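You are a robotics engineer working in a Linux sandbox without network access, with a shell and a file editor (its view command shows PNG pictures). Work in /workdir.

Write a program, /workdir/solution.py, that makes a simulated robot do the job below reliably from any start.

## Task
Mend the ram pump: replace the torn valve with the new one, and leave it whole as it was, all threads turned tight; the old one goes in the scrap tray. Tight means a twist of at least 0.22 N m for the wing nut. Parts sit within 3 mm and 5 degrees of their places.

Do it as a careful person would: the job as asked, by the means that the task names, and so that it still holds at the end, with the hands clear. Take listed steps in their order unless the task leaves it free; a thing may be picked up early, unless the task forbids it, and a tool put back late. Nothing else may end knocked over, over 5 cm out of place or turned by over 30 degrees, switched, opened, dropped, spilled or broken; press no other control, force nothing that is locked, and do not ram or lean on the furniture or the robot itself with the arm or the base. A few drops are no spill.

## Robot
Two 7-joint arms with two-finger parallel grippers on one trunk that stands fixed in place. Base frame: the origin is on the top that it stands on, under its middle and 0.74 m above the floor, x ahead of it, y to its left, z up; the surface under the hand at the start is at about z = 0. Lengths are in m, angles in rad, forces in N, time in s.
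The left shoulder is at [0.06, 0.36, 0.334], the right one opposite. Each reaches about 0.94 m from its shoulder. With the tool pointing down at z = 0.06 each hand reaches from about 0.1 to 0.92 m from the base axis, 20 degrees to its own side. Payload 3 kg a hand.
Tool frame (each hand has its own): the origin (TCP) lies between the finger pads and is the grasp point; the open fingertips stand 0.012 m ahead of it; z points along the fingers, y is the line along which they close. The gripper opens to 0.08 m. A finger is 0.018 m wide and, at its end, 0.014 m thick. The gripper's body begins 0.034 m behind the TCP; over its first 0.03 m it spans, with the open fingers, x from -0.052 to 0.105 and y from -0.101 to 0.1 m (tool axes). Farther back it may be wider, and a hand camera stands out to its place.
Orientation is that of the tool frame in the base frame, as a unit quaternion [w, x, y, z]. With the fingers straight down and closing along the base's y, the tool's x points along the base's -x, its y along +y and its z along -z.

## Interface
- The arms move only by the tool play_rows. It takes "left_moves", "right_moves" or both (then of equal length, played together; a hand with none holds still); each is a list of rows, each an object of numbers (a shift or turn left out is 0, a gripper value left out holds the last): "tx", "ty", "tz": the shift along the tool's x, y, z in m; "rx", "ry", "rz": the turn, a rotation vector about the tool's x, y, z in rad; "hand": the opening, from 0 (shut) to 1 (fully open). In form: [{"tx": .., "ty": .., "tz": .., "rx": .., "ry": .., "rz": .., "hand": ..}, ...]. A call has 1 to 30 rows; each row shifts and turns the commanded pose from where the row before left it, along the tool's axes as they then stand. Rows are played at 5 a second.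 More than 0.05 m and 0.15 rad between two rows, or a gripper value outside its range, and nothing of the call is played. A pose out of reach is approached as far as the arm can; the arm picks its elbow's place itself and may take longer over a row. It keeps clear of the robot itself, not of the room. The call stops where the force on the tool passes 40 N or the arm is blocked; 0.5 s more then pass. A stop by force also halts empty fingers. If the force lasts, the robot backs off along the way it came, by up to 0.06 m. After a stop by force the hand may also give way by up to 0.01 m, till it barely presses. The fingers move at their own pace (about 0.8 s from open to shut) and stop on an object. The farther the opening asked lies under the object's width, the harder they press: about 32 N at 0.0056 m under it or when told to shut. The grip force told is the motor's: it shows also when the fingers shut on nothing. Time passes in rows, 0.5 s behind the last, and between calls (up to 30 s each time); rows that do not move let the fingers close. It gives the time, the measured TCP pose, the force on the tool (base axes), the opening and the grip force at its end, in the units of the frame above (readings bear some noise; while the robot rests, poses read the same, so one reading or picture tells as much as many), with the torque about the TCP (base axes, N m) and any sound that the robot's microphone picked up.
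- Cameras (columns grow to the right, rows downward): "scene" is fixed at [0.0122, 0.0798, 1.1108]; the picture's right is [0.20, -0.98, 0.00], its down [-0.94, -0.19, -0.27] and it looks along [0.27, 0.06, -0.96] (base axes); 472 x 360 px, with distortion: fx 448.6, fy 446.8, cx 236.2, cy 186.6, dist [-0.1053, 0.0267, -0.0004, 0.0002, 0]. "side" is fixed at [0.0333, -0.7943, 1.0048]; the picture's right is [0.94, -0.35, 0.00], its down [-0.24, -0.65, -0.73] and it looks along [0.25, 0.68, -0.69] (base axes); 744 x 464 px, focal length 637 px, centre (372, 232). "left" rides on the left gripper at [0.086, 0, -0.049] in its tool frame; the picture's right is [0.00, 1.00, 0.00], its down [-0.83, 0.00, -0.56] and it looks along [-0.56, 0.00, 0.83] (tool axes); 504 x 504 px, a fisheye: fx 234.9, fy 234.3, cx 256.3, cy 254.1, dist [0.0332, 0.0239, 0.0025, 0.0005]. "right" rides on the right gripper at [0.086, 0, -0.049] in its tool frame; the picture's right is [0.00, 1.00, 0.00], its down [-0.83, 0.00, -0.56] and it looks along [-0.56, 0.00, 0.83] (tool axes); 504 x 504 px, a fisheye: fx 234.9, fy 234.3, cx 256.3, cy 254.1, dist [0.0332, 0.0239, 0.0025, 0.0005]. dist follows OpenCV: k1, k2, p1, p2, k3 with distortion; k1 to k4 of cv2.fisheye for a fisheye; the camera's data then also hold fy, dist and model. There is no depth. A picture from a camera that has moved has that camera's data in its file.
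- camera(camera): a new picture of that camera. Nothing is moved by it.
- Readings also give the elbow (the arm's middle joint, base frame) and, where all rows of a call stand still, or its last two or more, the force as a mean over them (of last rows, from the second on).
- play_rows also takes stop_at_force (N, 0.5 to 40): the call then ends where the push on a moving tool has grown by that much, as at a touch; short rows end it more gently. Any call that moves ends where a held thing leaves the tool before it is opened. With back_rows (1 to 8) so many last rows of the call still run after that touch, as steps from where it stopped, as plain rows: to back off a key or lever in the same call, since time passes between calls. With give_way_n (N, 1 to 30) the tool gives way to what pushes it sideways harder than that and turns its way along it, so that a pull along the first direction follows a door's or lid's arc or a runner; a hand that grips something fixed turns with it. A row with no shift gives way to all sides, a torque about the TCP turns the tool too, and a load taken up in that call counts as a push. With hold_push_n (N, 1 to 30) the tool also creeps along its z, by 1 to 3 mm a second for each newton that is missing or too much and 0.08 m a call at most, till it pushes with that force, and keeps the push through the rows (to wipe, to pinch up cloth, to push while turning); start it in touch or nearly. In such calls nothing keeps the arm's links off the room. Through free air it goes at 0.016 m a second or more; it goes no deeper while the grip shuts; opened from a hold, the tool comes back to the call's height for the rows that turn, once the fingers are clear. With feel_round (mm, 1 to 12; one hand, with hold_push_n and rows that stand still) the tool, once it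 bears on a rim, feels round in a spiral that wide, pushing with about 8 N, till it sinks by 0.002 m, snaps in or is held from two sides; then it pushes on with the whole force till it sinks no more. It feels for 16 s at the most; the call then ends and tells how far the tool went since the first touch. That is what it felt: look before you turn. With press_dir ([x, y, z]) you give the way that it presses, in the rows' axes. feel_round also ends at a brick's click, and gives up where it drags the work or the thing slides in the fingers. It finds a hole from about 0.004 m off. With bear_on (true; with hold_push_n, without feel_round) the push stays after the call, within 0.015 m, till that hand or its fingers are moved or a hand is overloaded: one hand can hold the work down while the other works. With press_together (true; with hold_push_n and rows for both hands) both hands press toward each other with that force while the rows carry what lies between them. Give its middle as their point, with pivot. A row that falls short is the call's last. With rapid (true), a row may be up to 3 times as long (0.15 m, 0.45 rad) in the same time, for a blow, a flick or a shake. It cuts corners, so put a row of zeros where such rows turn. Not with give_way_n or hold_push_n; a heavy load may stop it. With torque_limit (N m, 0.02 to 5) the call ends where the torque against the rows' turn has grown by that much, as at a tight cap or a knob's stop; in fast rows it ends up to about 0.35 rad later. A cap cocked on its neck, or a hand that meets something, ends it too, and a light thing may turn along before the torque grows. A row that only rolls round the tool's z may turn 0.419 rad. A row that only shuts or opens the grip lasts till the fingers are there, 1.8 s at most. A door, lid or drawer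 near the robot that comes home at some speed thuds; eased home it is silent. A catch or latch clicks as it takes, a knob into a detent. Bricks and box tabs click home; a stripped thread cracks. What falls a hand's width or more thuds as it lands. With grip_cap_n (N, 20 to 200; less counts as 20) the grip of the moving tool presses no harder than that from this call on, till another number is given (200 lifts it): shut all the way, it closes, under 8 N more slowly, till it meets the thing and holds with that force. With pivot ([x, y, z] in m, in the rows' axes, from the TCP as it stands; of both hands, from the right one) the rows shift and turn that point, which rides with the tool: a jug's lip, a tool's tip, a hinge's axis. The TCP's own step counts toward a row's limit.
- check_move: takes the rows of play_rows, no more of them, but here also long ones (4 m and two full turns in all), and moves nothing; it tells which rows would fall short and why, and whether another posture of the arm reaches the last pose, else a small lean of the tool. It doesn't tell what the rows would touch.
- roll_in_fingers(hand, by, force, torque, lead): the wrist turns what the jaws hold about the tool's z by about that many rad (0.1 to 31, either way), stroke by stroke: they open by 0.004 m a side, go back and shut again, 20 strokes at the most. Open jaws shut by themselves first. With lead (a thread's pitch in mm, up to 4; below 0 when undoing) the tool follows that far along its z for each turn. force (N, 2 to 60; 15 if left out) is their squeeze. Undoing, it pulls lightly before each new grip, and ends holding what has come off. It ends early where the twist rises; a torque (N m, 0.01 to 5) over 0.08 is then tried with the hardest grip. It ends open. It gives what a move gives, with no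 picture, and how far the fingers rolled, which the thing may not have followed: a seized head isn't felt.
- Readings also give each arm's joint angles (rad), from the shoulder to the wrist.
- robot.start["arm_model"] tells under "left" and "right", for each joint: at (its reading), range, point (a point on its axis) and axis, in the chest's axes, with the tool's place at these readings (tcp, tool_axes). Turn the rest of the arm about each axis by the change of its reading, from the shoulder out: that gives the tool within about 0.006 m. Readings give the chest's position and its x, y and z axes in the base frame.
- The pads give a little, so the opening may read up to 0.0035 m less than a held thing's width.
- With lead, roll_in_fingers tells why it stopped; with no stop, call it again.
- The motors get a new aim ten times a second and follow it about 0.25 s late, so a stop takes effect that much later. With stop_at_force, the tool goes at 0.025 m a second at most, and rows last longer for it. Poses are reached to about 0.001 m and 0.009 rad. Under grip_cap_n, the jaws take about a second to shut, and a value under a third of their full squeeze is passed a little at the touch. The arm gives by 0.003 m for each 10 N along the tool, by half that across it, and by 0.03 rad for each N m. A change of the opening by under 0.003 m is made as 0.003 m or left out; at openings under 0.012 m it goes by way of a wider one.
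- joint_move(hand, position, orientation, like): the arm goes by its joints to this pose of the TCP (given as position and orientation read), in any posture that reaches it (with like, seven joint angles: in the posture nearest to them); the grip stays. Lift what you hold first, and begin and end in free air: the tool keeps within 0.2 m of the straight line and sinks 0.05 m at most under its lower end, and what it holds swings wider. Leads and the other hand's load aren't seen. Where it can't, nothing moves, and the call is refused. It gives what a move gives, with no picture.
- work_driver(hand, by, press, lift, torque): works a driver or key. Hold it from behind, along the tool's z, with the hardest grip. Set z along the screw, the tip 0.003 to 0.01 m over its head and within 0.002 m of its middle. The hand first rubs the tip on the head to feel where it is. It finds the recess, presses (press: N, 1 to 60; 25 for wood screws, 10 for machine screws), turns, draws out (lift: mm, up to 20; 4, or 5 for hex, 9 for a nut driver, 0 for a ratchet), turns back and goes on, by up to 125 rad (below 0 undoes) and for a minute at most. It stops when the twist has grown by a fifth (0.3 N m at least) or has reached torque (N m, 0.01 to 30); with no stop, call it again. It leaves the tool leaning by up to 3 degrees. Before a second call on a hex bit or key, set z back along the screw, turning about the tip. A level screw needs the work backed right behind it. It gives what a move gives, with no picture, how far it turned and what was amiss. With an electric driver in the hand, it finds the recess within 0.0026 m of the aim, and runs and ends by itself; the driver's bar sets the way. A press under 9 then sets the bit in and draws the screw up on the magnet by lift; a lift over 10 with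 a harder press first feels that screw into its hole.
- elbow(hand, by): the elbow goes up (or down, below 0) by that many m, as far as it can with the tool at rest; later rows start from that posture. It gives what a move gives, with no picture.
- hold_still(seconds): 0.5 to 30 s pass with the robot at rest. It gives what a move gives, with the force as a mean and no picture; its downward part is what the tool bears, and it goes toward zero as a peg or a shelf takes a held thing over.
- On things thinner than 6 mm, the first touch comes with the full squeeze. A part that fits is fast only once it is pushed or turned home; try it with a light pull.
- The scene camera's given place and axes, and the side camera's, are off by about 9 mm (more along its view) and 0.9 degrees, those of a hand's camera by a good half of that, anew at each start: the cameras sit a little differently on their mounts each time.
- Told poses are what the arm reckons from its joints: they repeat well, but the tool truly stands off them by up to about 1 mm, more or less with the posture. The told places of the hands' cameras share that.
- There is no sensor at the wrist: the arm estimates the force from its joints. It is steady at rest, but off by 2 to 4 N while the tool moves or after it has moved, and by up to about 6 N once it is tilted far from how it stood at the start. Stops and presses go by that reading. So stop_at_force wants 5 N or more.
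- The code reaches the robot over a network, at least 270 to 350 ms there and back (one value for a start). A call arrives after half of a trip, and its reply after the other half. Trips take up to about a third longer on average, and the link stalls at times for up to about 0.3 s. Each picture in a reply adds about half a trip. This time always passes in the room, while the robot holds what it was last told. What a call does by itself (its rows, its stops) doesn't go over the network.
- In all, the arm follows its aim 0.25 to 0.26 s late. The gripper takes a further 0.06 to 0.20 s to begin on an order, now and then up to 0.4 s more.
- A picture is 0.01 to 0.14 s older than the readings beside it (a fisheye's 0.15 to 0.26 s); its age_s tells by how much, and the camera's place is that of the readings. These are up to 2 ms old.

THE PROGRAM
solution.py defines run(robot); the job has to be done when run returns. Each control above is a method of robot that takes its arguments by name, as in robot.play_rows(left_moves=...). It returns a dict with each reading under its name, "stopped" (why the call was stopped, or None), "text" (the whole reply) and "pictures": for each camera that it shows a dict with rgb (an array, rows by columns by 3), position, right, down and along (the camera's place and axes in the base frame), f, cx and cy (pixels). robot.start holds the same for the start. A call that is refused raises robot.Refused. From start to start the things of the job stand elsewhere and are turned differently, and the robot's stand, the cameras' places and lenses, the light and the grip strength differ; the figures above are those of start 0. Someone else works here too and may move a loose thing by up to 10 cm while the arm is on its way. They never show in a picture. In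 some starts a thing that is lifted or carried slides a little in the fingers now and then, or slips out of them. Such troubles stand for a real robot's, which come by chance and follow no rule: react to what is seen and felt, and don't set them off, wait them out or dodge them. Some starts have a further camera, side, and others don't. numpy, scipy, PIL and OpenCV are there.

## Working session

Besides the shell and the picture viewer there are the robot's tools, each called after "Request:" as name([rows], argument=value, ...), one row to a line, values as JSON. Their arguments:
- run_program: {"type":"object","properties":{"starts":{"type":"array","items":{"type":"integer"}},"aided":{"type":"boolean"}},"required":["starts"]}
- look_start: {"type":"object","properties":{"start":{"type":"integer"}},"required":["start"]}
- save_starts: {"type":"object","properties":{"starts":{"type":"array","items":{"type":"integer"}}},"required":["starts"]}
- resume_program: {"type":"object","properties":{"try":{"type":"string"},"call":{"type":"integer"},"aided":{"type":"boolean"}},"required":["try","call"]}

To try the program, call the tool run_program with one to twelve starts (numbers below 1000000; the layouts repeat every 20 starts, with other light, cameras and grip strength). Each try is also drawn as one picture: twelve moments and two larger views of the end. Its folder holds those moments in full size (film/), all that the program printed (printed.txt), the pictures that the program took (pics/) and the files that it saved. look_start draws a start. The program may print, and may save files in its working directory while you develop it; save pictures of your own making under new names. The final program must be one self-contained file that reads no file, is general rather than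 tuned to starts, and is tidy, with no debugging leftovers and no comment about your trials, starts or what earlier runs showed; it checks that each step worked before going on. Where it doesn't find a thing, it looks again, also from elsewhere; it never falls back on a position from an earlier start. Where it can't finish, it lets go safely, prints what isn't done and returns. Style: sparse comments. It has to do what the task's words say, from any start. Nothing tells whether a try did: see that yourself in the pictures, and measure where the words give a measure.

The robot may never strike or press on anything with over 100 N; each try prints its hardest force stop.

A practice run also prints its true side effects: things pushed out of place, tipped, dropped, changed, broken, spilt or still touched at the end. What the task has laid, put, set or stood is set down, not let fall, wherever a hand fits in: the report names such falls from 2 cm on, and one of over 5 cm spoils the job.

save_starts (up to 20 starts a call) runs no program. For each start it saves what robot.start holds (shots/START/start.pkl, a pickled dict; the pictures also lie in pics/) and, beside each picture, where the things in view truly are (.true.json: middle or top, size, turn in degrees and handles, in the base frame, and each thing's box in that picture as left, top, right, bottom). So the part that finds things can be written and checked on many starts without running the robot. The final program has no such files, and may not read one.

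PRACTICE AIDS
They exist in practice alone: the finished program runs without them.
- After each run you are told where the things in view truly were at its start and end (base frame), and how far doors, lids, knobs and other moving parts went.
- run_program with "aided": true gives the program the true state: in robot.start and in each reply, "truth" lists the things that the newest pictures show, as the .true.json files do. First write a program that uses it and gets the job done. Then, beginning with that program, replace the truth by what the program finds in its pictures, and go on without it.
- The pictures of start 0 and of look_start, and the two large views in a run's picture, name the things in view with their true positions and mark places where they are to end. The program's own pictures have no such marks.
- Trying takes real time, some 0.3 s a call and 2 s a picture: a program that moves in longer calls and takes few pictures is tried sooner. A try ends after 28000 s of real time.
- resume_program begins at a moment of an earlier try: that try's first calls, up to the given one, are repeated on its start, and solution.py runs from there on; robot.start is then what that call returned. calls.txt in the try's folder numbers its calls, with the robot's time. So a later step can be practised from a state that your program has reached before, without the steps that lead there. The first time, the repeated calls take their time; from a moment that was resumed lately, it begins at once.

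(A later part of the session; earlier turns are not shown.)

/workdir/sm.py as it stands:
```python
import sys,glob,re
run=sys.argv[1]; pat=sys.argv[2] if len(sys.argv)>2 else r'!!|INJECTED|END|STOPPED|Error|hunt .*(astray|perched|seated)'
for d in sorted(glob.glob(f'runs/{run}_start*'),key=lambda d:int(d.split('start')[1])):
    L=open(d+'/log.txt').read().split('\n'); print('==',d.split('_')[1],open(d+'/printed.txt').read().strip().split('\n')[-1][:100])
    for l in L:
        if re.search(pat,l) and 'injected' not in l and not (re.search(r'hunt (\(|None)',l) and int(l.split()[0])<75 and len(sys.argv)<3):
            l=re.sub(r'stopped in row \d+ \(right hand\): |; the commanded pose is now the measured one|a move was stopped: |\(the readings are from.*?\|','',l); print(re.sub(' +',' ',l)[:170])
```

```bash
cd /workdir && ls && wc -l src/*.py && cat cfg.json && python3 sm.py 035 | head -150
```

```text
ba.py
build.sh
cal15.pkl
calib.pkl
calib2.pkl
cfg.json
crop.py
dev.py
ed.py
lib0.py
m0.png
m1.png
mont.py
old
pics
runs
shots
shp.py
sm.py
solution.py
src
start0
t1.py
t10.py
t11.py
t12.py
t13.py
t14.py
t15.py
t16.py
t17.py
t18.py
t19.py
t2.py
t20.py
t21.py
t22.py
t23.py
t24.py
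t25.py
t26.py
t3.py
t4.py
t5.py
t6.py
t7.py
t8.py
t9.py
tab.py
then.py
v0.py
vis.py
   86 src/a_head.py
  116 src/b_shapes.py
  201 src/c_vision.py
  150 src/d_arm.py
   83 src/e_bench.py
   54 src/f_parts.py
  271 src/g_bench.py
  526 src/h_job.py
  123 src/z_dev.py
 1610 total
{"troubles":12,"last":85}
== start129 
 68 104 !! UNWIND [ 41 -56 12 228 6 141 51] None
 533 790 !! UNWIND [ 41 -56 12 228 6 141 51] None
 623 912 !! TROUBLE in close_on : the fingers missed the wing nut | q0.64 tool (390.2 -315.1 14.7 y-95 t179.5) w 0.0 [ 15 31 -1 285 0 -2 -134]
 643 948 !! UNWIND [ 41 -56 12 228 7 141 51] None
 691 1017 hunt (387.3 -366.9 -0.7 y-4 t0.0) astray TRUE-est [-0.3 -0.1 1.2] tilt 0/0
1088 1589 END cpu 63
== start130 
 69 105 !! UNWIND [ 42 -56 12 228 6 141 51] None
 437 658 !! UNWIND [ 42 -56 12 228 6 141 51] None
 714 1042 !! TROUBLE in confirm : the wing nut is not where it should be | q0.24 tool (569.1 -240.9 60.4 y-118 t179.7) w 0.0559 [ 25 42 -1 229 1 41 -86]
 778 1142 hunt (523.1 -320.4 0.4 y151 t0.0) astray TRUE-est [-0.1 0.4 0.1] tilt 0/0
1082 1582 END cpu 58
== start131 
 418 598 !! TROUBLE in discard : the held thing left the tool | q0.47 tool (251.1 148.8 186.5 y-98 t179.4) w 0.0 [ 74 20 46 223 -14 71 -11]
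 465 668 hunt (273.2 178.5 16.7 y60 t119.7) astray TRUE-est [0. 0.6 0.7] tilt 120/120
 577 820 !! TROUBLE in lower_home : the held thing left the tool | q0.68 tool (492.4 166.7 185.8 y-125 t179.7) w 0.0118 [ 55 59 39 165 -26 94 7]
 625 891 hunt (591.5 148.7 20.7 y180 t179.5) astray TRUE-est [-0.5 0.2 1.2] tilt 180/180
 668 953 hunt (582.7 -215.0 16.5 y-165 t120.0) astray TRUE-est [-0.2 0.8 0.9] tilt 120/120
 717 1022 !! TROUBLE in pick_up : the held thing left the tool | q0.81 tool (416.7 -254.3 32.8 y-120 t179.9) w 0.0134 [ 32 28 -2 277 7 8 -81]
 748 1057 !! TROUBLE in pick_up : the held thing left the tool | q0.80 tool (405.3 -254.8 23.8 y-135 t179.6) w 0.0143 [ 37 30 -4 279 13 4 -58]
 767 1082 hunt (403.2 -254.0 -0.9 y-0 t0.0) astray TRUE-est [ 0.8 -0. 1. ] tilt 0/0
 785 1105 !! TROUBLE in pick_up : the held thing left the tool | q0.79 tool (402.9 -253.1 26.8 y-60 t179.8) w 0.0164 [ 72 32 -24 274 74 11 -234]
 803 1126 hunt (403.2 -253.6 -0.9 y0 t0.0) astray TRUE-est [0.8 0.6 1. ] tilt 0/0
 858 1206 hunt (403.5 -253.7 -0.9 y-0 t0.0) astray TRUE-est [0.5 0.7 1. ] tilt 0/0
 861 1214 !! UNWIND [ 42 -56 12 228 6 141 51] None
1137 1596 !! TROUBLE in lower_home : the held thing left the tool | q0.67 tool (589.9 113.1 153.2 y-14 t179.8) w 0.0053 [ 17 85 72 149 -61 104 -183]
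1202 1692 hunt (577.6 44.9 21.0 y-148 t179.4) astray TRUE-est [-0.5 1.1 0.5] tilt 180/179
1298 1842 hunt (393.4 -219.6 12.8 y-135 t123.7) astray TRUE-est [-0.3 0.4 0. ] tilt 123/124
1345 1913 hunt (385.5 -247.9 7.7 y-75 t90.7) astray TRUE-est [ 0.6 -0.4 0.5] tilt 90/91
1347 1926 !! UNWIND [ 44 -56 11 228 5 141 52] None
1369 1956 !! TROUBLE in park : the held thing left the tool | q0.61 tool (452.9 -217.2 58.1 y-177 t138.4) w 0.0 [-189 -90 212 207 81 152 -37]
1373 1966 !! UNWIND [ 41 -56 12 228 6 141 51] None
1389 1985 hunt (452.1 -203.5 12.5 y162 t124.8) astray TRUE-est [0.4 0.2 0.5] tilt 123/125
1433 2046 hunt (371.1 -160.0 12.9 y164 t124.6) astray TRUE-est [0.5 0.7 0.1] tilt 123/125
1435 2058 !! UNWIND [ 43 -56 11 228 5 141 52] None
1482 2116 hunt (383.8 -159.0 13.5 y-135 t124.0) astray TRUE-est [-0.6 0.9 -0.6] tilt 123/124
1484 2127 !! UNWIND [ 42 -56 12 228 6 141 51] None
1531 2185 hunt (473.2 -218.0 12.8 y-135 t123.8) astray TRUE-est [-0.1 0.8 0. ] tilt 123/124
1575 2247 hunt (369.5 -137.4 8.1 y31 t91.8) astray TRUE-est [0.2 0.4 0.3] tilt 90/92
1577 2258 !! UNWIND [ 41 -56 12 228 6 142 51] None
1630 2335 !! TROUBLE in lower_home : the held thing left the tool | q0.70 tool (568.5 136.1 96.3 y4 t179.8) w 0.0 [ 60 79 20 151 -19 84 -233]
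1696 2429 hunt (596.4 107.7 -0.9 y90 t0.0) astray TRUE-est [-0.4 0.3 1.4] tilt 0/0
1727 2477 !! TROUBLE in confirm : the wing nut is not where it should be | q0.30 tool (386.8 -143.8 62.8 y-150 t164.5) w 0.0402 [ 175 55 -105 250 77 80 -49]
1731 2488 !! UNWIND [ 42 -56 12 228 6 141 51] None
1747 2508 hunt (374.4 -149.9 -0.9 y52 t0.0) astray TRUE-est [-0.4 -0.1 1.4] tilt 0/0
2002 2854 END cpu 176
== start140 
 461 685 !! TROUBLE in pick_up : the held thing left the tool | q0.76 tool (263.1 118.1 21.6 y-150 t165.0) w 0.0104 [ 106 53 0 229 -105 16 158]
 495 731 !! TROUBLE in pick_up : the held thing left the tool | q0.79 tool (390.1 -316.6 19.8 y-90 t179.7) w 0.013 [ 20 30 2 285 40 -1 -174]
 513 753 hunt (390.3 -317.2 -0.4 y-0 t0.0) astray TRUE-est [0.7 0.2 0.5] tilt 0/0
 531 778 !! TROUBLE in pick_up : the held thing left the tool | q0.80 tool (390.9 -317.7 22.5 y-150 t179.7) w 0.0104 [ 0 29 0 284 -55 0 0]
 669 972 !! TROUBLE in screw : a wing nut did not take the thread | q0.67 tool (372.3 65.8 218.8 y-171 t177.6) w 0.0392 [ 24 10 70 229 -14 74 89]
 686 997 !! TROUBLE in screw : a wing nut did not take the thread | q0.68 tool (371.3 65.0 218.5 y-171 t177.4) w 0.0392 [ 30 9 63 229 -13 74 88]
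1135 1629 END cpu 47
== start141 
 471 690 !! TROUBLE in pick_up : the held thing left the tool | q0.83 tool (265.9 -102.3 27.8 y-105 t179.7) w 0.0223 [ 68 26 5 285 -61 2 4]
 489 714 hunt (264.7 -103.0 0.1 y-0 t0.0) astray TRUE-est [ 0.3 0. -0. ] tilt 0/0
 628 905 !! TROUBLE in lower_home : the held thing left the tool | q0.67 tool (322.4 -8.6 224.2 y5 t179.6) w 0.0 [ 103 -16 -10 255 -2 74 -228]
 691 995 hunt (223.8 -52.6 13.3 y-166 t123.8) astray TRUE-est [-0.7 0.1 -0.4] tilt 123/124
 753 1076 hunt (537.7 -342.1 13.1 y97 t124.6) astray TRUE-est [-0.3 -1. -0.2] tilt 123/125
 800 1146 hunt (462.1 -424.9 13.4 y166 t124.2) astray TRUE-est [-0.2 -0.5 -0.5] tilt 123/124
 847 1217 hunt (458.3 -422.2 12.8 y105 t124.5) astray TRUE-est [ 0.3 -1.1 0.2] tilt 123/125
 849 1232 !! UNWIND [ 42 -56 12 228 6 141 51] None
 895 1293 hunt (460.7 -416.2 12.8 y75 t125.0) astray TRUE-est [-0.1 -0.7 0.2] tilt 123/125
 897 1306 !! UNWIND [ 42 -56 12 228 6 141 51] None
 944 1368 hunt (463.0 -424.3 13.3 y166 t124.3) astray TRUE-est [-0. -0.1 -0.4] tilt 123/124
 946 1382 !! UNWIND [ 42 -56 12 228 6 141 51] None
 969 1414 !! TROUBLE in park : the held thing left the tool | q0.74 tool (523.1 -359.8 49.3 y-83 t165.5) w 0.0079 [ 18 37 -18 242 73 48 -235]
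 987 1436 hunt (515.6 -387.5 7.7 y173 t91.4) astray TRUE-est [-0.7 0.1 0.5] tilt 90/91
1495 2151 END cpu 112
== start142 
 465 664 !! MOVED new valve [217. -65. 11.] [163. -22. 11.]
 465 664 !! TROUBLE in confirm : the new valve is not where it should be | q0.37 tool (216.9 -63.7 64.2 y-75 t179.8) w 0.0362 [ 42 12 54 289 -41 15 -45]
 498 721 !! UNWIND [ 42 -56 12 228 6 141 52] None
 514 742 hunt (162.7 -21.1 -0.1 y0 t0.0) astray TRUE-est [ 0.3 -0.9 0.2] tilt 0/0
 531 763 !! TROUBLE in pick_up : the held thing left the tool | q0.81 tool (162.6 -21.1 20.9 y-15 t179.9) w 0.013 [ 122 31 0 280 -19 2 -145]
 549 784 hunt (162.6 -21.5 -0.1 y0 t0.0) astray TRUE-est [ 0.4 -0.5 0.2] tilt 0/0
 583 836 !! TROUBLE in lower_home : the new valve did not go home | q0.68 tool (369.4 69.0 112.0 y-125 t179.7) w 0.0132 [ 67 32 26 229 -16 53 10]
1058 1497 END cpu 47
== start143 
 462 658 !! MOVED new valve [142. 106. 11.] [103. 184. 11.]
 462 658 !! TROUBLE in confirm : the new valve is not where it should be | q0.35 tool (143.4 106.4 63.8 y-30 t179.6) w 0.0363 [ 106 34 28 246 -29 35 -101]
 510 726 hunt (103.6 184.3 -0.3 y0 t0.0) astray TRUE-est [-0.6 -0.3 0.4] tilt 0/0
 616 765 END cpu 32
== start144 
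 446 664 !! UNWIND [ 41 -56 12 228 7 141 51] None
 500 744 !! UNWIND [ 42 -56 12 228 6 141 51] None
 571 846 !! UNWIND [ 42 -56 12 228 6 141 51] None
 975 1436 !! UNWIND [ 42 -56 12 228 6 141 51] None
 991 1456 END cpu 41
== start145 
 427 634 !! UNWIND [ 41 -56 12 228 7 141 51] None
 512 750 !! TROUBLE in lower_home : the new valve did not go home | q0.58 tool (318.3 18.4 109.8 y-125 t179.8) w 0.0132 [ 74 17 21 253 -9 42 7]
 559 814 !! TROUBLE in lower_home : the new valve did not go home | q0.62 tool (318.6 17.3 111.6 y-125 t179.7) w 0.0136 [ 66 17 28 253 -12 44 10]
 576 836 !! TROUBLE in lower_home : the new valve did not go home | q0.63 tool (318.4 19.5 112.1 y-125 t179.9) w 0.0136 [ 65 17 30 253 -12 43 10]
 626 896 !! TROUBLE in lower_home : the new valve did not go home | q0.62 tool (318.6 17.5 111.5 y-125 t179.7) w 0.014 [ 51 18 43 253 -17 44 12]
 646 920 !! TROUBLE in lower_home : the new valve did not go home | q0.64 tool (317.0 17.5 112.0 y-125 t179.7) w 0.014 [ 50 18 44 254 -18 44 14]
 698 987 !! TROUBLE in lower_home : the new valve did not go home | q0.59 tool (318.9 18.8 110.3 y-125 t179.5) w 0.0136 [ 34 20 58 253 -25 44 18]
 751 1058 !! TROUBLE in lower_home : the new valve did not go home | q0.62 tool (319.7 18.0 111.2 y-125 t179.6) w 0.0136 [ 33 20 59 252 -26 46 19]
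 771 1082 !! TROUBLE in lower_home : the new valve did not go home | q0.63 tool (319.3 21.8 112.0 y-125 t179.9) w 0.0136 [ 33 21 59 252 -26 45 20]
 823 1146 !! TROUBLE in lower_home : the new valve did not go home | q0.63 tool (319.4 18.7 111.4 y-125 t179.5) w 0.0136 [ 9 25 81 252 -40 46 29]
 843 1169 !! TROUBLE in lower_home : the new valve did not go home | q0.65 tool (318.2 17.6 111.4 y-125 t179.7) w 0.0136 [ 8 25 82 252 -42 47 31]
 893 1232 !! TROUBLE in lower_home : the new valve did not go home | q0.59 tool (318.9 18.3 111.5 y-125 t179.8) w 0.0144 [ 3 27 86 252 -46 48 33]
 910 1252 !! TROUBLE in lower_home : the new valve did not go home | q0.61 tool (319.3 17.8 111.5 y-125 t179.4) w 0.014 [ 1 27 88 252 -49 48 36]
 962 1322 !! TROUBLE in lower_home : the new valve did not go home | q0.63 tool (320.7 18.2 112.0 y-125 t179.7) w 0.0136 [ -5 31 95 250 -54 51 39]
 962 1322 STOPPED by harness
 962 1322 END cpu 48
== start146 
 338 512 !! TROUBLE in park : the held thing left the tool | q0.69 tool (372.9 -54.0 188.2 y-16 t179.7) w 0.0099 [ 35 -9 42 259 5 63 -213]
 390 589 hunt (434.9 -110.1 12.4 y66 t124.3) astray TRUE-est [ 0.2 -0.4 0.5] tilt 123/124
 438 666 hunt (554.6 -286.2 7.8 y39 t90.3) astray TRUE-est [-0.2 -0.6 0.3] tilt 90/90
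 460 701 !! TROUBLE in park : the held thing left the tool | q0.66 tool (564.4 -296.6 49.8 y-66 t161.6) w 0.0156 [ 52 53 -44 216 70 80 -246]
 493 761 !! UNWIND [ 42 -56 12 229 6 141 51] None
 509 782 hunt (530.1 -248.0 13.4 y-168 t124.4) astray TRUE-est [-0.2 -0.5 -0.5] tilt 123/124
 554 853 hunt (571.9 -277.1 8.1 y29 t90.3) astray TRUE-est [-0.1 -0.8 -0.1] tilt 90/90
 730 1114 !! TROUBLE in lower_home : the new valve has slid in the fingers | q0.71 tool (369.7 120.1 125.8 y-125 t179.7) w 0.0136 [-126 -59 224 210 69 75 -42]
 733 1124 !! UNWIND [ 42 -56 12 228 6 141 51] None
 739 1129 !! TROUBLE in park : the held thing left the tool | q0.74 tool (378.9 -147.8 256.5 y-177 t179.6) w 0.0122 [ 42 -40 16 269 8 85 47]
 745 1136 !! MOVED new valve [ 380. -150. 439.] [ 377. -147. 11.]
 757 1152 hunt (377.7 -146.6 -0.1 y-0 t0.0) astray TRUE-est [-0.7 -0.4 0.2] tilt 0/0
1319 1964 END cpu 97
== start147 
1003 1457 END cpu 40
== start148 
 444 665 !! UNWIND [ 41 -56 12 228 6 141 51] None
 477 714 !! TROUBLE in pick_up : the held thing left the tool | q0.82 tool (241.6 16.8 19.2 y-135 t179.7) w 0.0101 [110 38 1 261 -1 14 35]
 521 775 !! TROUBLE in check_hold : the air dome is not in the hand | q0.72 tool (326.0 -132.6 125.3 y-92 t179.5) w 0.0176 [ 82 -12 -13 289 -6 37 -78]
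 539 799 hunt (326.3 -134.8 -0.1 y-4 t0.0) astray TRUE-est [-0.3 -0.2 0.1] tilt 0/0
1081 1561 END cpu 44
```

```bash
cd /workdir && cat src/h_job.py
```

```text
# ---------------------------------------------------------------- the job

LEAD = 1.25 * MM / (2 * np.pi)
TIGHT = 0.6
GOOD = 2
YAWS = np.arange(0, 360, 15) * DEG
LEANS = np.array([0, 15, -15, 30, -24, 42, 52]) * DEG


def tips_at(p, yaw, lean):
    """The tool pose whose fingertips reach down to p."""
    return tool_at(p + (12 * np.cos(lean) + 9 * abs(np.sin(lean))) * MM * UP, yaw, lean)


class Job(Bench):
    scrapped = tight = False

    # ---- taking things

    def holding(self, part):
        return self.arm.width > 0.4 * part.grip.span and self.arm.read('grip_force') > 2

    def check_hold(self, part):
        """Measures how the part lies in the fingers, and whether that is straight enough to fit it."""
        view = self.arm.look()
        if not self.holding(part):
            raise Trouble(f'the {part.name} is not in the hand')
        shape, tool = part.shape, view.tool
        if part.soft:
            squash = inv(part.held[:3, :3]) @ np.diag([1, min(1, view.width / part.grip.span), 1]) @ part.held[:3, :3]
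            shape = Shape([c @ squash for c in shape.solids], [(c @ squash, n) for c, n in shape.lines])
        T = refine([view], shape, tool @ part.held, (1, 0.5, 0.1, 0.1, 0.3, 0.1), about=tool)
        support = match([view], shape, T)[0]
        pitched = [tool @ frame(turn=(0, a * DEG, 0)) @ part.held for a in range(-48, 49, 8)]
        slid, better = search([view], shape, pitched, (grid(1.5, 9, 0, 12) + 0.006 * UP) @ tool[:3, :3].T,
                              lambda T: refine([view], shape, T, (1.5, 0.3, 1.5, 0.3, 3, 1), about=tool))
        differs = norm((slid - T)[:3, 3]) > 1.8 * MM or tilt(inv(T) @ slid) > 4 * DEG
        if better > max(support + (0.03 if differs else 0.08), SURE):
            T, support = slid, better
        if support > SURE:
            part.held = inv(tool) @ T
        off = apply(part.held, part.grips[0].height * UP)
        part.straight = (support > SURE and part.grip is part.grips[0] and tilt(DOWN @ part.held) < 3 * DEG
                         and abs(off[0]) < 3 * MM and abs(off[2]) < 5 * MM)

    def close_on(self, part):
        """Shuts the fingers. Only the part's own standing grip has a sure width."""
        arm, span = self.arm, part.grip.span
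        proper = part.grip is part.grips[0]
        arm.grip(span - 2.6 * MM if part.soft and proper else 0.012 if part.soft else 0)
        if not (0.6 * span if proper else 4 * MM) < arm.width < span + 4 * MM:
            raise Trouble(f'the fingers missed the {part.name}')
        if not proper:
            part.grip = part.grip._replace(span=arm.width)

    def take(self, part):
        part.held, part.state, part.fittings = inv(self.arm.pose) @ part.pose, HELD, 0
        part.held[1, 3] = -part.grip.height * part.held[1, 2]

    def grasp(self, part, T):
        if self.arm.touch(T, 8, 3 * MM) and self.arm.miss(T) > 2 * MM:
            raise Trouble(f'the fingers met something at the {part.name}')
        self.arm.move(T, within=0.4 * MM)
        self.close_on(part)

    def pump_yaw(self, part):
        """The hand's yaw for this part: clear of the studs, and easy on the wrist."""
        if part in self.nuts:
            return self.arm.easy_yaw(part.home[:3, 3]) + 90 * DEG
        yaw = heading(self.pump) - (0 if part is self.yoke else 35 * DEG)
        easy = self.arm.easy_yaw(self.pump[:3, 3])
        return easy + wrap(yaw - easy, np.pi)

    def take_off(self, part):
        arm, part.grip = self.arm, part.grips[0]
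        if part in self.nuts:
            self.unscrew(part)
        else:
            T = tool_at(apply(part.pose, part.grip.height * UP), self.pump_yaw(part))
            arm.grip(part.grip.opening)
            self.travel(shifted(T, 0.035 * UP), within=0.5 * MM)
            self.grasp(part, T)
        self.take(part)
        arm.rise(part.lead + 0.012, step=0.005)
        self.check_hold(part)

    def holds(self, part, pose):
        """Ways to grip the part squarely, as it stands or lies. Those that get the job on have a drawback under GOOD."""
        axis, lying = pose[:3, 2], tilt(pose) > 35 * DEG
        grip, points = part.grips[-1]._replace() if lying else part.grips[0], part.points(pose)
        ground = max(points[:, 2].min(), self.table) + 1.3 * MM
        if abs(axis[2]) < np.cos(35 * DEG):
            yaws = np.arctan2(axis[1], axis[0]) + np.array([0, np.pi])
        else:
            yaws = YAWS if part.across is None else heading(pose) + part.across * DEG + np.array([0, np.pi])
        for yaw, lean, slide in itertools.product(yaws, LEANS, part.slides):
            contact = apply(pose, grip.height * UP + slide)
            T = tips_at(np.r_[contact[:2], max(contact[2] - 0.012, ground)], yaw, lean)
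            held, inside = inv(T) @ pose, apply(inv(T), points)
            if inside[abs(inside[:, 0] - 0.03) < 0.08, 2].min() < -0.0325:
                continue
            if lying:
                # The hand can lean farther with its camera up than down to stand the part up.
                most = (LEANS.max() if held[0, 2] > 0 else -LEANS.min()) + (0 if part.small else 20 * DEG)
                left = max(tilt(DOWN @ held) - most, 0)
                drawback = 2 * left if left < part.topple else GOOD
            else:
                drawback = 0 if part.last_hold is None else 0.4 * min(norm(rotvec(inv(held) @ part.last_hold)), 1)
                drawback += GOOD * (lean != 0)
            yield Option(T, grip, drawback + GOOD * slide.any())

    def good_hold(self, part, pose, tries):
        return self.choose([option for option in self.holds(part, pose) if option.drawback < GOOD], part, tries)

    def pinches(self, part):
        """Ways to get a small part between the fingers anyhow."""
        points, height = part.points(), 7 * MM
        for yaw, lean, lift in itertools.product(YAWS, LEANS, (1.3 * MM, 6 * MM)):
            across, middle = np.array([-np.sin(yaw), np.cos(yaw), 0]), apply(part.pose, height * UP)
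            reach = (points - middle) @ across
            middle += across * (reach.max() + reach.min()) / 2
            T = tips_at(np.r_[middle[:2], max(points[:, 2].min(), self.table) + lift], yaw, lean)
            yield Option(T, Grip(height, np.ptp(reach), np.ptp(reach) + 0.01), GOOD + 1 + 150 * lift)

    def pick_up(self, part):
        arm, views = self.arm, []
        option = (self.good_hold(part, part.pose, 20)
                  or self.choose([*self.holds(part, part.pose), *(self.pinches(part) if part.small else ())], part))
        part.misses += 1
        if option is None or part.misses % 4 == 0:
            return self.drag(part)
        hold, part.grip = inv(part.pose) @ option.pose, option.grip
        arm.grip(part.grip.opening)
        self.travel(option.pose @ frame((0, 0, -0.1)))
        for back in (0.1, 0.045):
            arm.move(part.pose @ hold @ frame((0, 0, -back)))
            views.append(arm.look())
            self.confirm(part, views)
        self.grasp(part, part.pose @ hold)
        self.take(part)
        arm.rise(0.025, step=0.005)
        self.check_hold(part)
        part.misses = 0

    def drag(self, part):
        """Draws a part toward the open with the fingertips."""
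        arm, points = self.arm, part.points()
        part.mishaps += 1
        middle = foot(points)
        spots = self.room(part).way(middle, next(self.parking(part, middle))[0], self.too_near)
        out = (spots[:4][-1] - middle + [MM, 0, 0]) * [1, 1, 0]
        out /= norm(out)
        options = []
        for behind in (0.6, 0.3, 0):
            spot = middle + behind * out * min(((points - middle) @ out).min(), -0.0) * (part is self.dome)
            spot[2] = points[apart(points, spot) < apart(points, spot).min() + 0.008, 2].max()
            for yaw, lean in itertools.product(YAWS, LEANS):
                T = tips_at(spot, yaw, lean)
                tips = apply(T, finger_points(0))
                T = shifted(T, spot - foot(tips[tips[:, 2] < spot[2] + 0.1 * MM]))
                options.append(Option(T, Grip(0, 0, 0), -behind))
        option = self.choose(options, part)
        if option is None or part.misses > 12:
            raise Stuck(f'the hand cannot get at the {part.name}')
        arm.grip(0)
        self.travel(shifted(option.pose, 0.015 * UP))
        part.lose(np.r_[(middle + 0.07 * out)[:2], self.table])
        arm.touch(shifted(option.pose, -0.012 * UP), 6, 1.5 * MM)
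        rows = arm.rows(arm.path(arm.pose, [shifted(arm.pose, 0.07 * out)], 3 * MM))
        arm.play(rows, hold_push_n=7, press_dir=list(-arm.pose[2, :3]))
        arm.rise(0.04)
        arm.grip(FULL_OPENING)

    # ---- putting things down

    def upright(self, part, place, yaw):
        """The tool pose that stands the held part at this place with the hand at this yaw."""
        T = tool_at((0, 0, 0), yaw)
        T = frame(turn=swing((T @ part.held)[:3, 2], UP)) @ T
        return shifted(T, place - (T @ part.held)[:3, 3])

    def underside(self, part, T):
        low = foot(part.points(T @ part.held))
        low[2] = min(low[2], apply(T, finger_points(self.arm.width))[:, 2].min())
        return low

    def stances(self, part, place):
        """Tool poses that bring the held part down on this place."""
        for yaw in YAWS:
            for T in [self.upright(part, place, yaw)] + [tool_at(place, yaw, lean) for lean in LEANS]:
                yield shifted(T, place - self.underside(part, T))

    def parking(self, part, start):
        """Free places with room for the hand and an open way to them, each with its cost."""
        room, others = self.room(part), [p for p in (*self.known(part), self.tray) if p.pose is not None and not p.on_pump]
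        heights = room.heights.copy()
        if self.tray in others:
            heights[footprint(self.tray.points())] = 0.028
        if part is not self.dome and self.dome.on_pump:
            heights[apart(CELLS, next(self.parking(self.dome, self.pump[:3, 3]))[0]) < self.dome.radius] = 0.124
        reach, (x, y, _) = apart(NODES, self.arm.shoulder), NODES.T
        wrist = NODES + (self.arm.shoulder - NODES) * 0.088 / (reach[:, None] + MM)
        lacks = [want - distance(heights > height)[cell(P)] for want, height, P in
                 ((part.radius + 0.035, 0.006, NODES), (0.09, 0.04, NODES), (0.135, 0.14, wrist))]
        lack = np.max(lacks + [0.13 - apart(NODES, other.pose[:3, 3]) for other in others if part is self.dome], axis=0)
        cost = 40 * lack.clip(0) + 6 * (lack + 0.04).clip(0) + 0.3 * room.ways(start, self.too_near)[0] + self.off_pump(NODES)
        cost[(reach < 0.33) | (reach > 0.78) | (x < 0.17) | (y < -0.42) | self.too_near[cell(NODES)]] = np.inf
        for _ in range(4):
            place = NODES[cost.argmin()]
            yield place + self.table * UP, cost.min()
            cost[apart(NODES, place) < 0.1] = np.inf

    def let_go(self, part, state):
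        part.pose, part.last_hold, part.held, part.state = self.arm.pose @ part.held, part.held, None, state
        self.arm.grip(part.grip.opening)

    def set_down(self, part, goal):
        arm, ground = self.arm, self.underside(part, goal)[2]
        self.check_hold(part)
        goal = shifted(goal, (ground - self.underside(part, goal)[2]) * UP)
        arm.touch(shifted(goal, 4 * MM * UP), 6, 3 * MM)
        for _ in range(2):
            arm.touch(shifted(goal, -0.008 * UP), 6, MM)
            if self.underside(part, arm.pose)[2] < ground + 3 * MM:
                break
        self.let_go(part, ASTRAY)
        arm.back_off(0.05)
        part.pose = frame((*part.pose[:2, 3], ground), heading(part.pose) * UP)

    def park(self, part):
        """Sets the part down where it can be gripped well; what cannot be brought upright is laid on its side."""
        def stands(T):
            return tilt(T @ part.held) < part.topple

        def drawback(T):
            angle = tilt(T @ part.held)
            return 6 * angle if stands(T) else 8 + 6 * abs(angle - part.rests[0, 0])

        def sound(option):
            pose = option.pose @ part.held
            if stands(option.pose):
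                pose = frame((*pose[:2, 3], self.table), heading(pose) * UP)
            return part.straight and tilt(option.pose @ DOWN) < 3 * DEG or self.good_hold(part, pose, 3)
        options = [Option(T, part.grip, drawback(T) + cost) for place, cost in self.parking(part, self.arm.pose[:3, 3])
                   for T in self.stances(part, place)]
        option = self.choose(options, part, 120, sound) or self.choose(options, part)
        if option is None:
            raise Trouble(f'there is no place for the {part.name}')
        upright = stands(option.pose)
        self.travel(shifted(option.pose, 0.03 * UP))
        self.set_down(part, option.pose)
        if upright:
            self.confirm(part, [self.arm.look()])
            part.state, part.mishaps = PARKED, 0
        else:
            part.lose(part.pose[:3, 3])

    def discard(self, part):
        tray = self.tray
        if tray.state == LOST:
            self.hunt(tray)
        option = self.choose([Option(T, part.grip, 4 * abs(x)) for x in (0, -0.025, 0.025)
                              for T in self.stances(part, apply(tray.pose, (x, 0, 0.004)))], part)
        if option is None:
            raise Trouble('there is no room for the hand at the scrap tray')
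        hold = inv(tray.pose) @ option.pose
        for height in (0.07, 0.04):
            self.travel(shifted(tray.pose @ hold, height * UP))
            self.confirm(tray, [self.arm.look()])
        self.set_down(part, tray.pose @ hold)
        place = part.pose[:3, 3]
        part.pose = self.locate(part, [self.arm.look(), *self.circle(place, 0.12)], place)
        if part.pose is None or (abs(apply(inv(tray.pose), foot(part.points()))) > [0.055, 0.04, 0.01]).any():
            part.lose(place)
            raise Trouble(f'the {part.name} is not in the tray')
        self.scrapped = True

    def lower_home(self, part):
        """Brings the held part onto its pin, ring or studs, as far down as it slides."""
        arm = self.arm
        place = part.home[:3, 3] + (7.5 * MM * UP if part in self.nuts else 0)

        def goal(height):
            return self.upright(part, place + height * UP, self.pump_yaw(part))

        def short():
            return arm.pose[2, 3] - goal(0)[2, 3]
        self.travel(goal(part.lead + 0.012), within=0.5 * MM)
        self.check_hold(part)
        if not part.straight:
            raise Trouble(f'the {part.name} has slid in the fingers')
        arm.move(goal(part.lead + 0.003), within=0.25 * MM)
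        touched = arm.touch(goal(-0.006), 7, 1.5 * MM)
        if short() > 1.5 * MM:
            arm.play([{}] * 5, hold_push_n=8, feel_round=3)
        self.check_hold(part)
        if not touched or short() > (1.8 if part in self.nuts else 2.5) * MM:
            raise Trouble(f'the {part.name} did not go home')

    def fit(self, part):
        part.fittings += 1
        if not part.straight or part.fittings > 2:
            return self.park(part)
        self.lower_home(part)
        if part in self.nuts:
            return self.screw(part)
        self.let_go(part, PERCHED)
        self.arm.rise(0.04, step=0.02)
        self.seen_in_place(part, [self.arm.look()])

    def seen_in_place(self, part, views):
        part.pose = part.home
        self.confirm(part, views)
        if apart(part.pose[:3, 3], part.home[:3, 3]) > 2.5 * MM:
            part.lose()
            raise Trouble(f'the {part.name} is off its place')
        part.pose, part.state, part.mishaps = part.home, SEATED, 0

    # ---- the wing nuts

    def see_nut(self, nut, spread=15):
        """Measures the turn of a nut on its stud, and returns its height. Its pose keeps a running mean of that."""
        view = self.arm.look()
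        poses = [nut.pose @ spin(a * DEG) for a in np.arange(-spread, spread + 1, 5)]
        T, support = search([view], NUT, poses, grid(0.5, 0, 0, 2),
                            lambda T: refine([view], NUT, T, (0.1, 0.1, 1, 0, 0, 4)), blur=1, tries=2)
        if support < SURE:
            nut.lose()
            raise Trouble('a wing nut is not on its stud')
        z = nut.pose[2, 3] + LEAD * wrap(heading(T) - heading(nut.pose), np.pi)
        nut.pose = frame((*nut.home[:2, 3], z + 0.2 * (T[2, 3] - z)), heading(T) * UP)
        return T[2, 3] - nut.home[2, 3]

    def roll(self, angle, pace=0.4):
        n = int(abs(angle) / pace) + 1
        return [dict(rz=float(-angle / n))] * n

    def face_nut(self, nut, way, across):
        """Turns the open hand to a yaw from which it can turn the nut this way; returns how far it can."""
        arm = self.arm
        easy = arm.easy_yaw(nut.home[:3, 3])
        yaw = easy - way * 65 * DEG + wrap(heading(nut.pose) + across - easy + way * 65 * DEG, np.pi)
        if abs(yaw - arm.split(arm.pose)[6]) > 8 * DEG:
            arm.must(self.roll(yaw - arm.split(arm.pose)[6]))
        arm.move(tool_at(nut.pose[:3, 3] + nut.grip.height * UP, yaw), within=0.8 * MM)
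        return easy + way * 90 * DEG - yaw

    def stroke(self, nut, way):
        turn = self.face_nut(nut, way, 90 * DEG)
        self.close_on(nut)
        self.turn_held(nut, turn)

    def turn_held(self, nut, turn, press=0.0):
        self.arm.must([dict(tz=float(press - LEAD * turn / 2))] + self.roll(turn))
        nut.pose = shifted(nut.pose @ spin(turn), LEAD * turn * UP)

    def is_free(self):
        z = self.arm.pose[2, 3]
        self.arm.must([dict(tz=-3 * MM)])
        return self.arm.pose[2, 3] - z > 1.6 * MM

    def wrench(self, nut, turn, torque):
        """Turns the nut by its hub; where that slips, the wings bear on the fingers. Tells whether the torque came up."""
        arm, way = self.arm, np.sign(turn)
        room = self.face_nut(nut, way, 0)
        arm.grip(0)
        if abs(arm.width - 0.016) > 3 * MM:
            raise Trouble('the fingers missed a wing nut')
        start = arm.split(arm.pose)[6]
        stopped = arm.play(self.roll(way * min(abs(turn), abs(room)), 0.11), torque_limit=torque)
        turned = arm.split(arm.pose)[6] - start
        nut.pose = shifted(nut.pose @ spin(turned), LEAD * turned * UP)
        arm.grip(nut.grip.opening)
        self.face_nut(nut, way, 90 * DEG)
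        return 'torque' in (stopped or '')

    def reach_nut(self, nut):
        arm, nut.grip = self.arm, nut.grips[0]
        arm.grip(nut.grip.opening)
        easy = arm.easy_yaw(nut.home[:3, 3])
        self.travel(tool_at(nut.home[:3, 3] + 0.06 * UP, easy + wrap(heading(nut.pose) + 90 * DEG - easy, np.pi)))
        height = self.see_nut(nut, 90)
        arm.move(tool_at(nut.pose[:3, 3] + nut.grip.height * UP, arm.split(arm.pose)[6]), step=0.015)
        return height

    def unscrew(self, nut):
        nut.state, self.tight = PERCHED, False
        if self.reach_nut(nut) < 1 * MM:
            self.wrench(nut, 90 * DEG, 2.5 * TIGHT)
            self.see_nut(nut, 45)
        for _ in range(24):
            self.face_nut(nut, 1, 90 * DEG)
            height = self.see_nut(nut)
            self.stroke(nut, 1)
            held = inv(self.arm.pose) @ nut.pose
            if height > 4.5 * MM and self.is_free():
                nut.pose = self.arm.pose @ held
                return
            self.arm.grip(nut.grip.opening)
        raise Trouble('a wing nut does not come off')

    def screw(self, nut):
        nut.pose = self.arm.pose @ nut.held
        self.turn_held(nut, -np.pi, 0.5 * MM)
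        if self.is_free():
            raise Trouble('a wing nut did not take the thread')
        nut.held, nut.state = None, PERCHED
        for _ in range(24):
            self.arm.grip(nut.grip.opening)
            self.face_nut(nut, -1, 90 * DEG)
            if self.see_nut(nut) < 1 * MM:
                nut.state = SEATED
                return
            self.stroke(nut, -1)
        raise Trouble('a wing nut does not run down')

    def tighten(self):
        """Turns the nuts by turns, keeping the yoke level, until each has twice over stood the torque."""
        pair, tight = sorted(self.nuts, key=lambda nut: -nut.pose[2, 3]), []
        for nut, other in (pair, pair[::-1]) * 10:
            self.reach_nut(nut)
            ahead = (nut.pose - other.pose)[2, 3] / LEAD
            tight.append(self.wrench(nut, -max(ahead, 0) - 50 * DEG, TIGHT))
            if self.see_nut(nut, 45) > 2 * MM:
                nut.state = PERCHED
                raise Trouble('a wing nut has jammed')
            if tight[-4:] == [True] * 4:
                self.tight = True
                return
        raise Trouble('the wing nuts do not come tight')

    # ---- the whole of it

    def due(self):
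        """The part to be dealt with next and what to do with it; whatever belongs above it is parked first."""
        part = next((part for part in self.parts[1:] if part.state != SEATED), None) if self.scrapped else self.torn
        if part is not None and part not in self.nuts:
            for above in self.parts[:max(1, self.parts.index(part)):-1]:
                if above.state != PARKED:
                    return above, self.park
        return part, self.discard if part is self.torn else self.fit

    def retrieve(self, part):
        """Finds a lost part. One that stands well to hand may stay where it is."""
        self.hunt(part)
        if part is self.yoke and self.dome.on_pump and not part.on_pump and not self.seen_on_pump(self.dome):
            self.dome.lose()
        if part.state == ASTRAY and tilt(part.pose) < 3 * DEG and self.good_hold(part, part.pose, 3):
            part.state = PARKED

    def advance(self):
        """Takes the next step; tells whether the job is done."""
        part, deliver = self.due()
        lost = [other for other in self.parts if other.state == LOST]
        if not self.stocked:
            self.take_stock()
        elif self.load:
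            (deliver if self.load is part else self.park)(self.load)
        elif lost:
            self.retrieve(lost[0])
        elif part:
            self.arm.unwind()
            (self.take_off if part.on_pump else self.pick_up)(part)
        elif not self.tight:
            self.tighten()
        else:
            views = self.circle(self.pump[:3, 3], 0.27)
            self.seen_in_place(self.dome, views)
            self.seen_in_place(self.yoke, views)
            return True
        return False

    def recover(self):
        """After a mishap: keeps a part that is still in the hand, else backs away to look at things anew."""
        arm, part = self.arm, self.load or self.due()[0]
        if part is not None:
            part.mishaps += 1
            if part.state == HELD and self.holding(part) and not arm.touch(shifted(arm.pose, 0.03 * UP), 15):
                arm.unwind()
                return self.check_hold(part)
            if part.state != LOST:
                place = np.r_[(arm.pose if part.state == HELD else part.pose)[:2, 3], self.table]
                part.lose(place if part.state in (ASTRAY, PARKED) or self.off_pump(place) > 0 else None)
        arm.grip(max(arm.width, part.grip.opening if part and part.grip else 0.056))
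        arm.back_off(0.04)

    def mend(self):
        step, mishaps = self.advance, 0
        for _ in range(160):
            try:
                if step():
                    return
                step = self.advance
            except Trouble as trouble:
                print('Trying again:', trouble)
                step, mishaps = self.recover, mishaps + 1
                if mishaps > 40:
                    break
        raise Stuck('too much keeps going wrong')

    def give_up(self):
        try:
            if self.load:
                self.park(self.load)
            self.arm.rise(max(0.3 - self.arm.pose[2, 3], 0), step=0.04)
        except (Trouble, Stuck) as trouble:
            print('While letting go:', trouble)
        if not self.scrapped:
            print('Not done: the torn valve is not in the scrap tray')
        for part in self.parts[1:]:
            if part.state != SEATED:
                print(f'Not done: the {part.name} is {part.state}, not in its place')
        if not self.tight:
            print('Not done: the wing nuts are not tightened')


def run(robot):
    job = Job(robot)
    try:
        job.mend()
        print('The pump is mended.')
    except (Trouble, Stuck) as trouble:
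        print('Giving up:', trouble)
        job.give_up()
```

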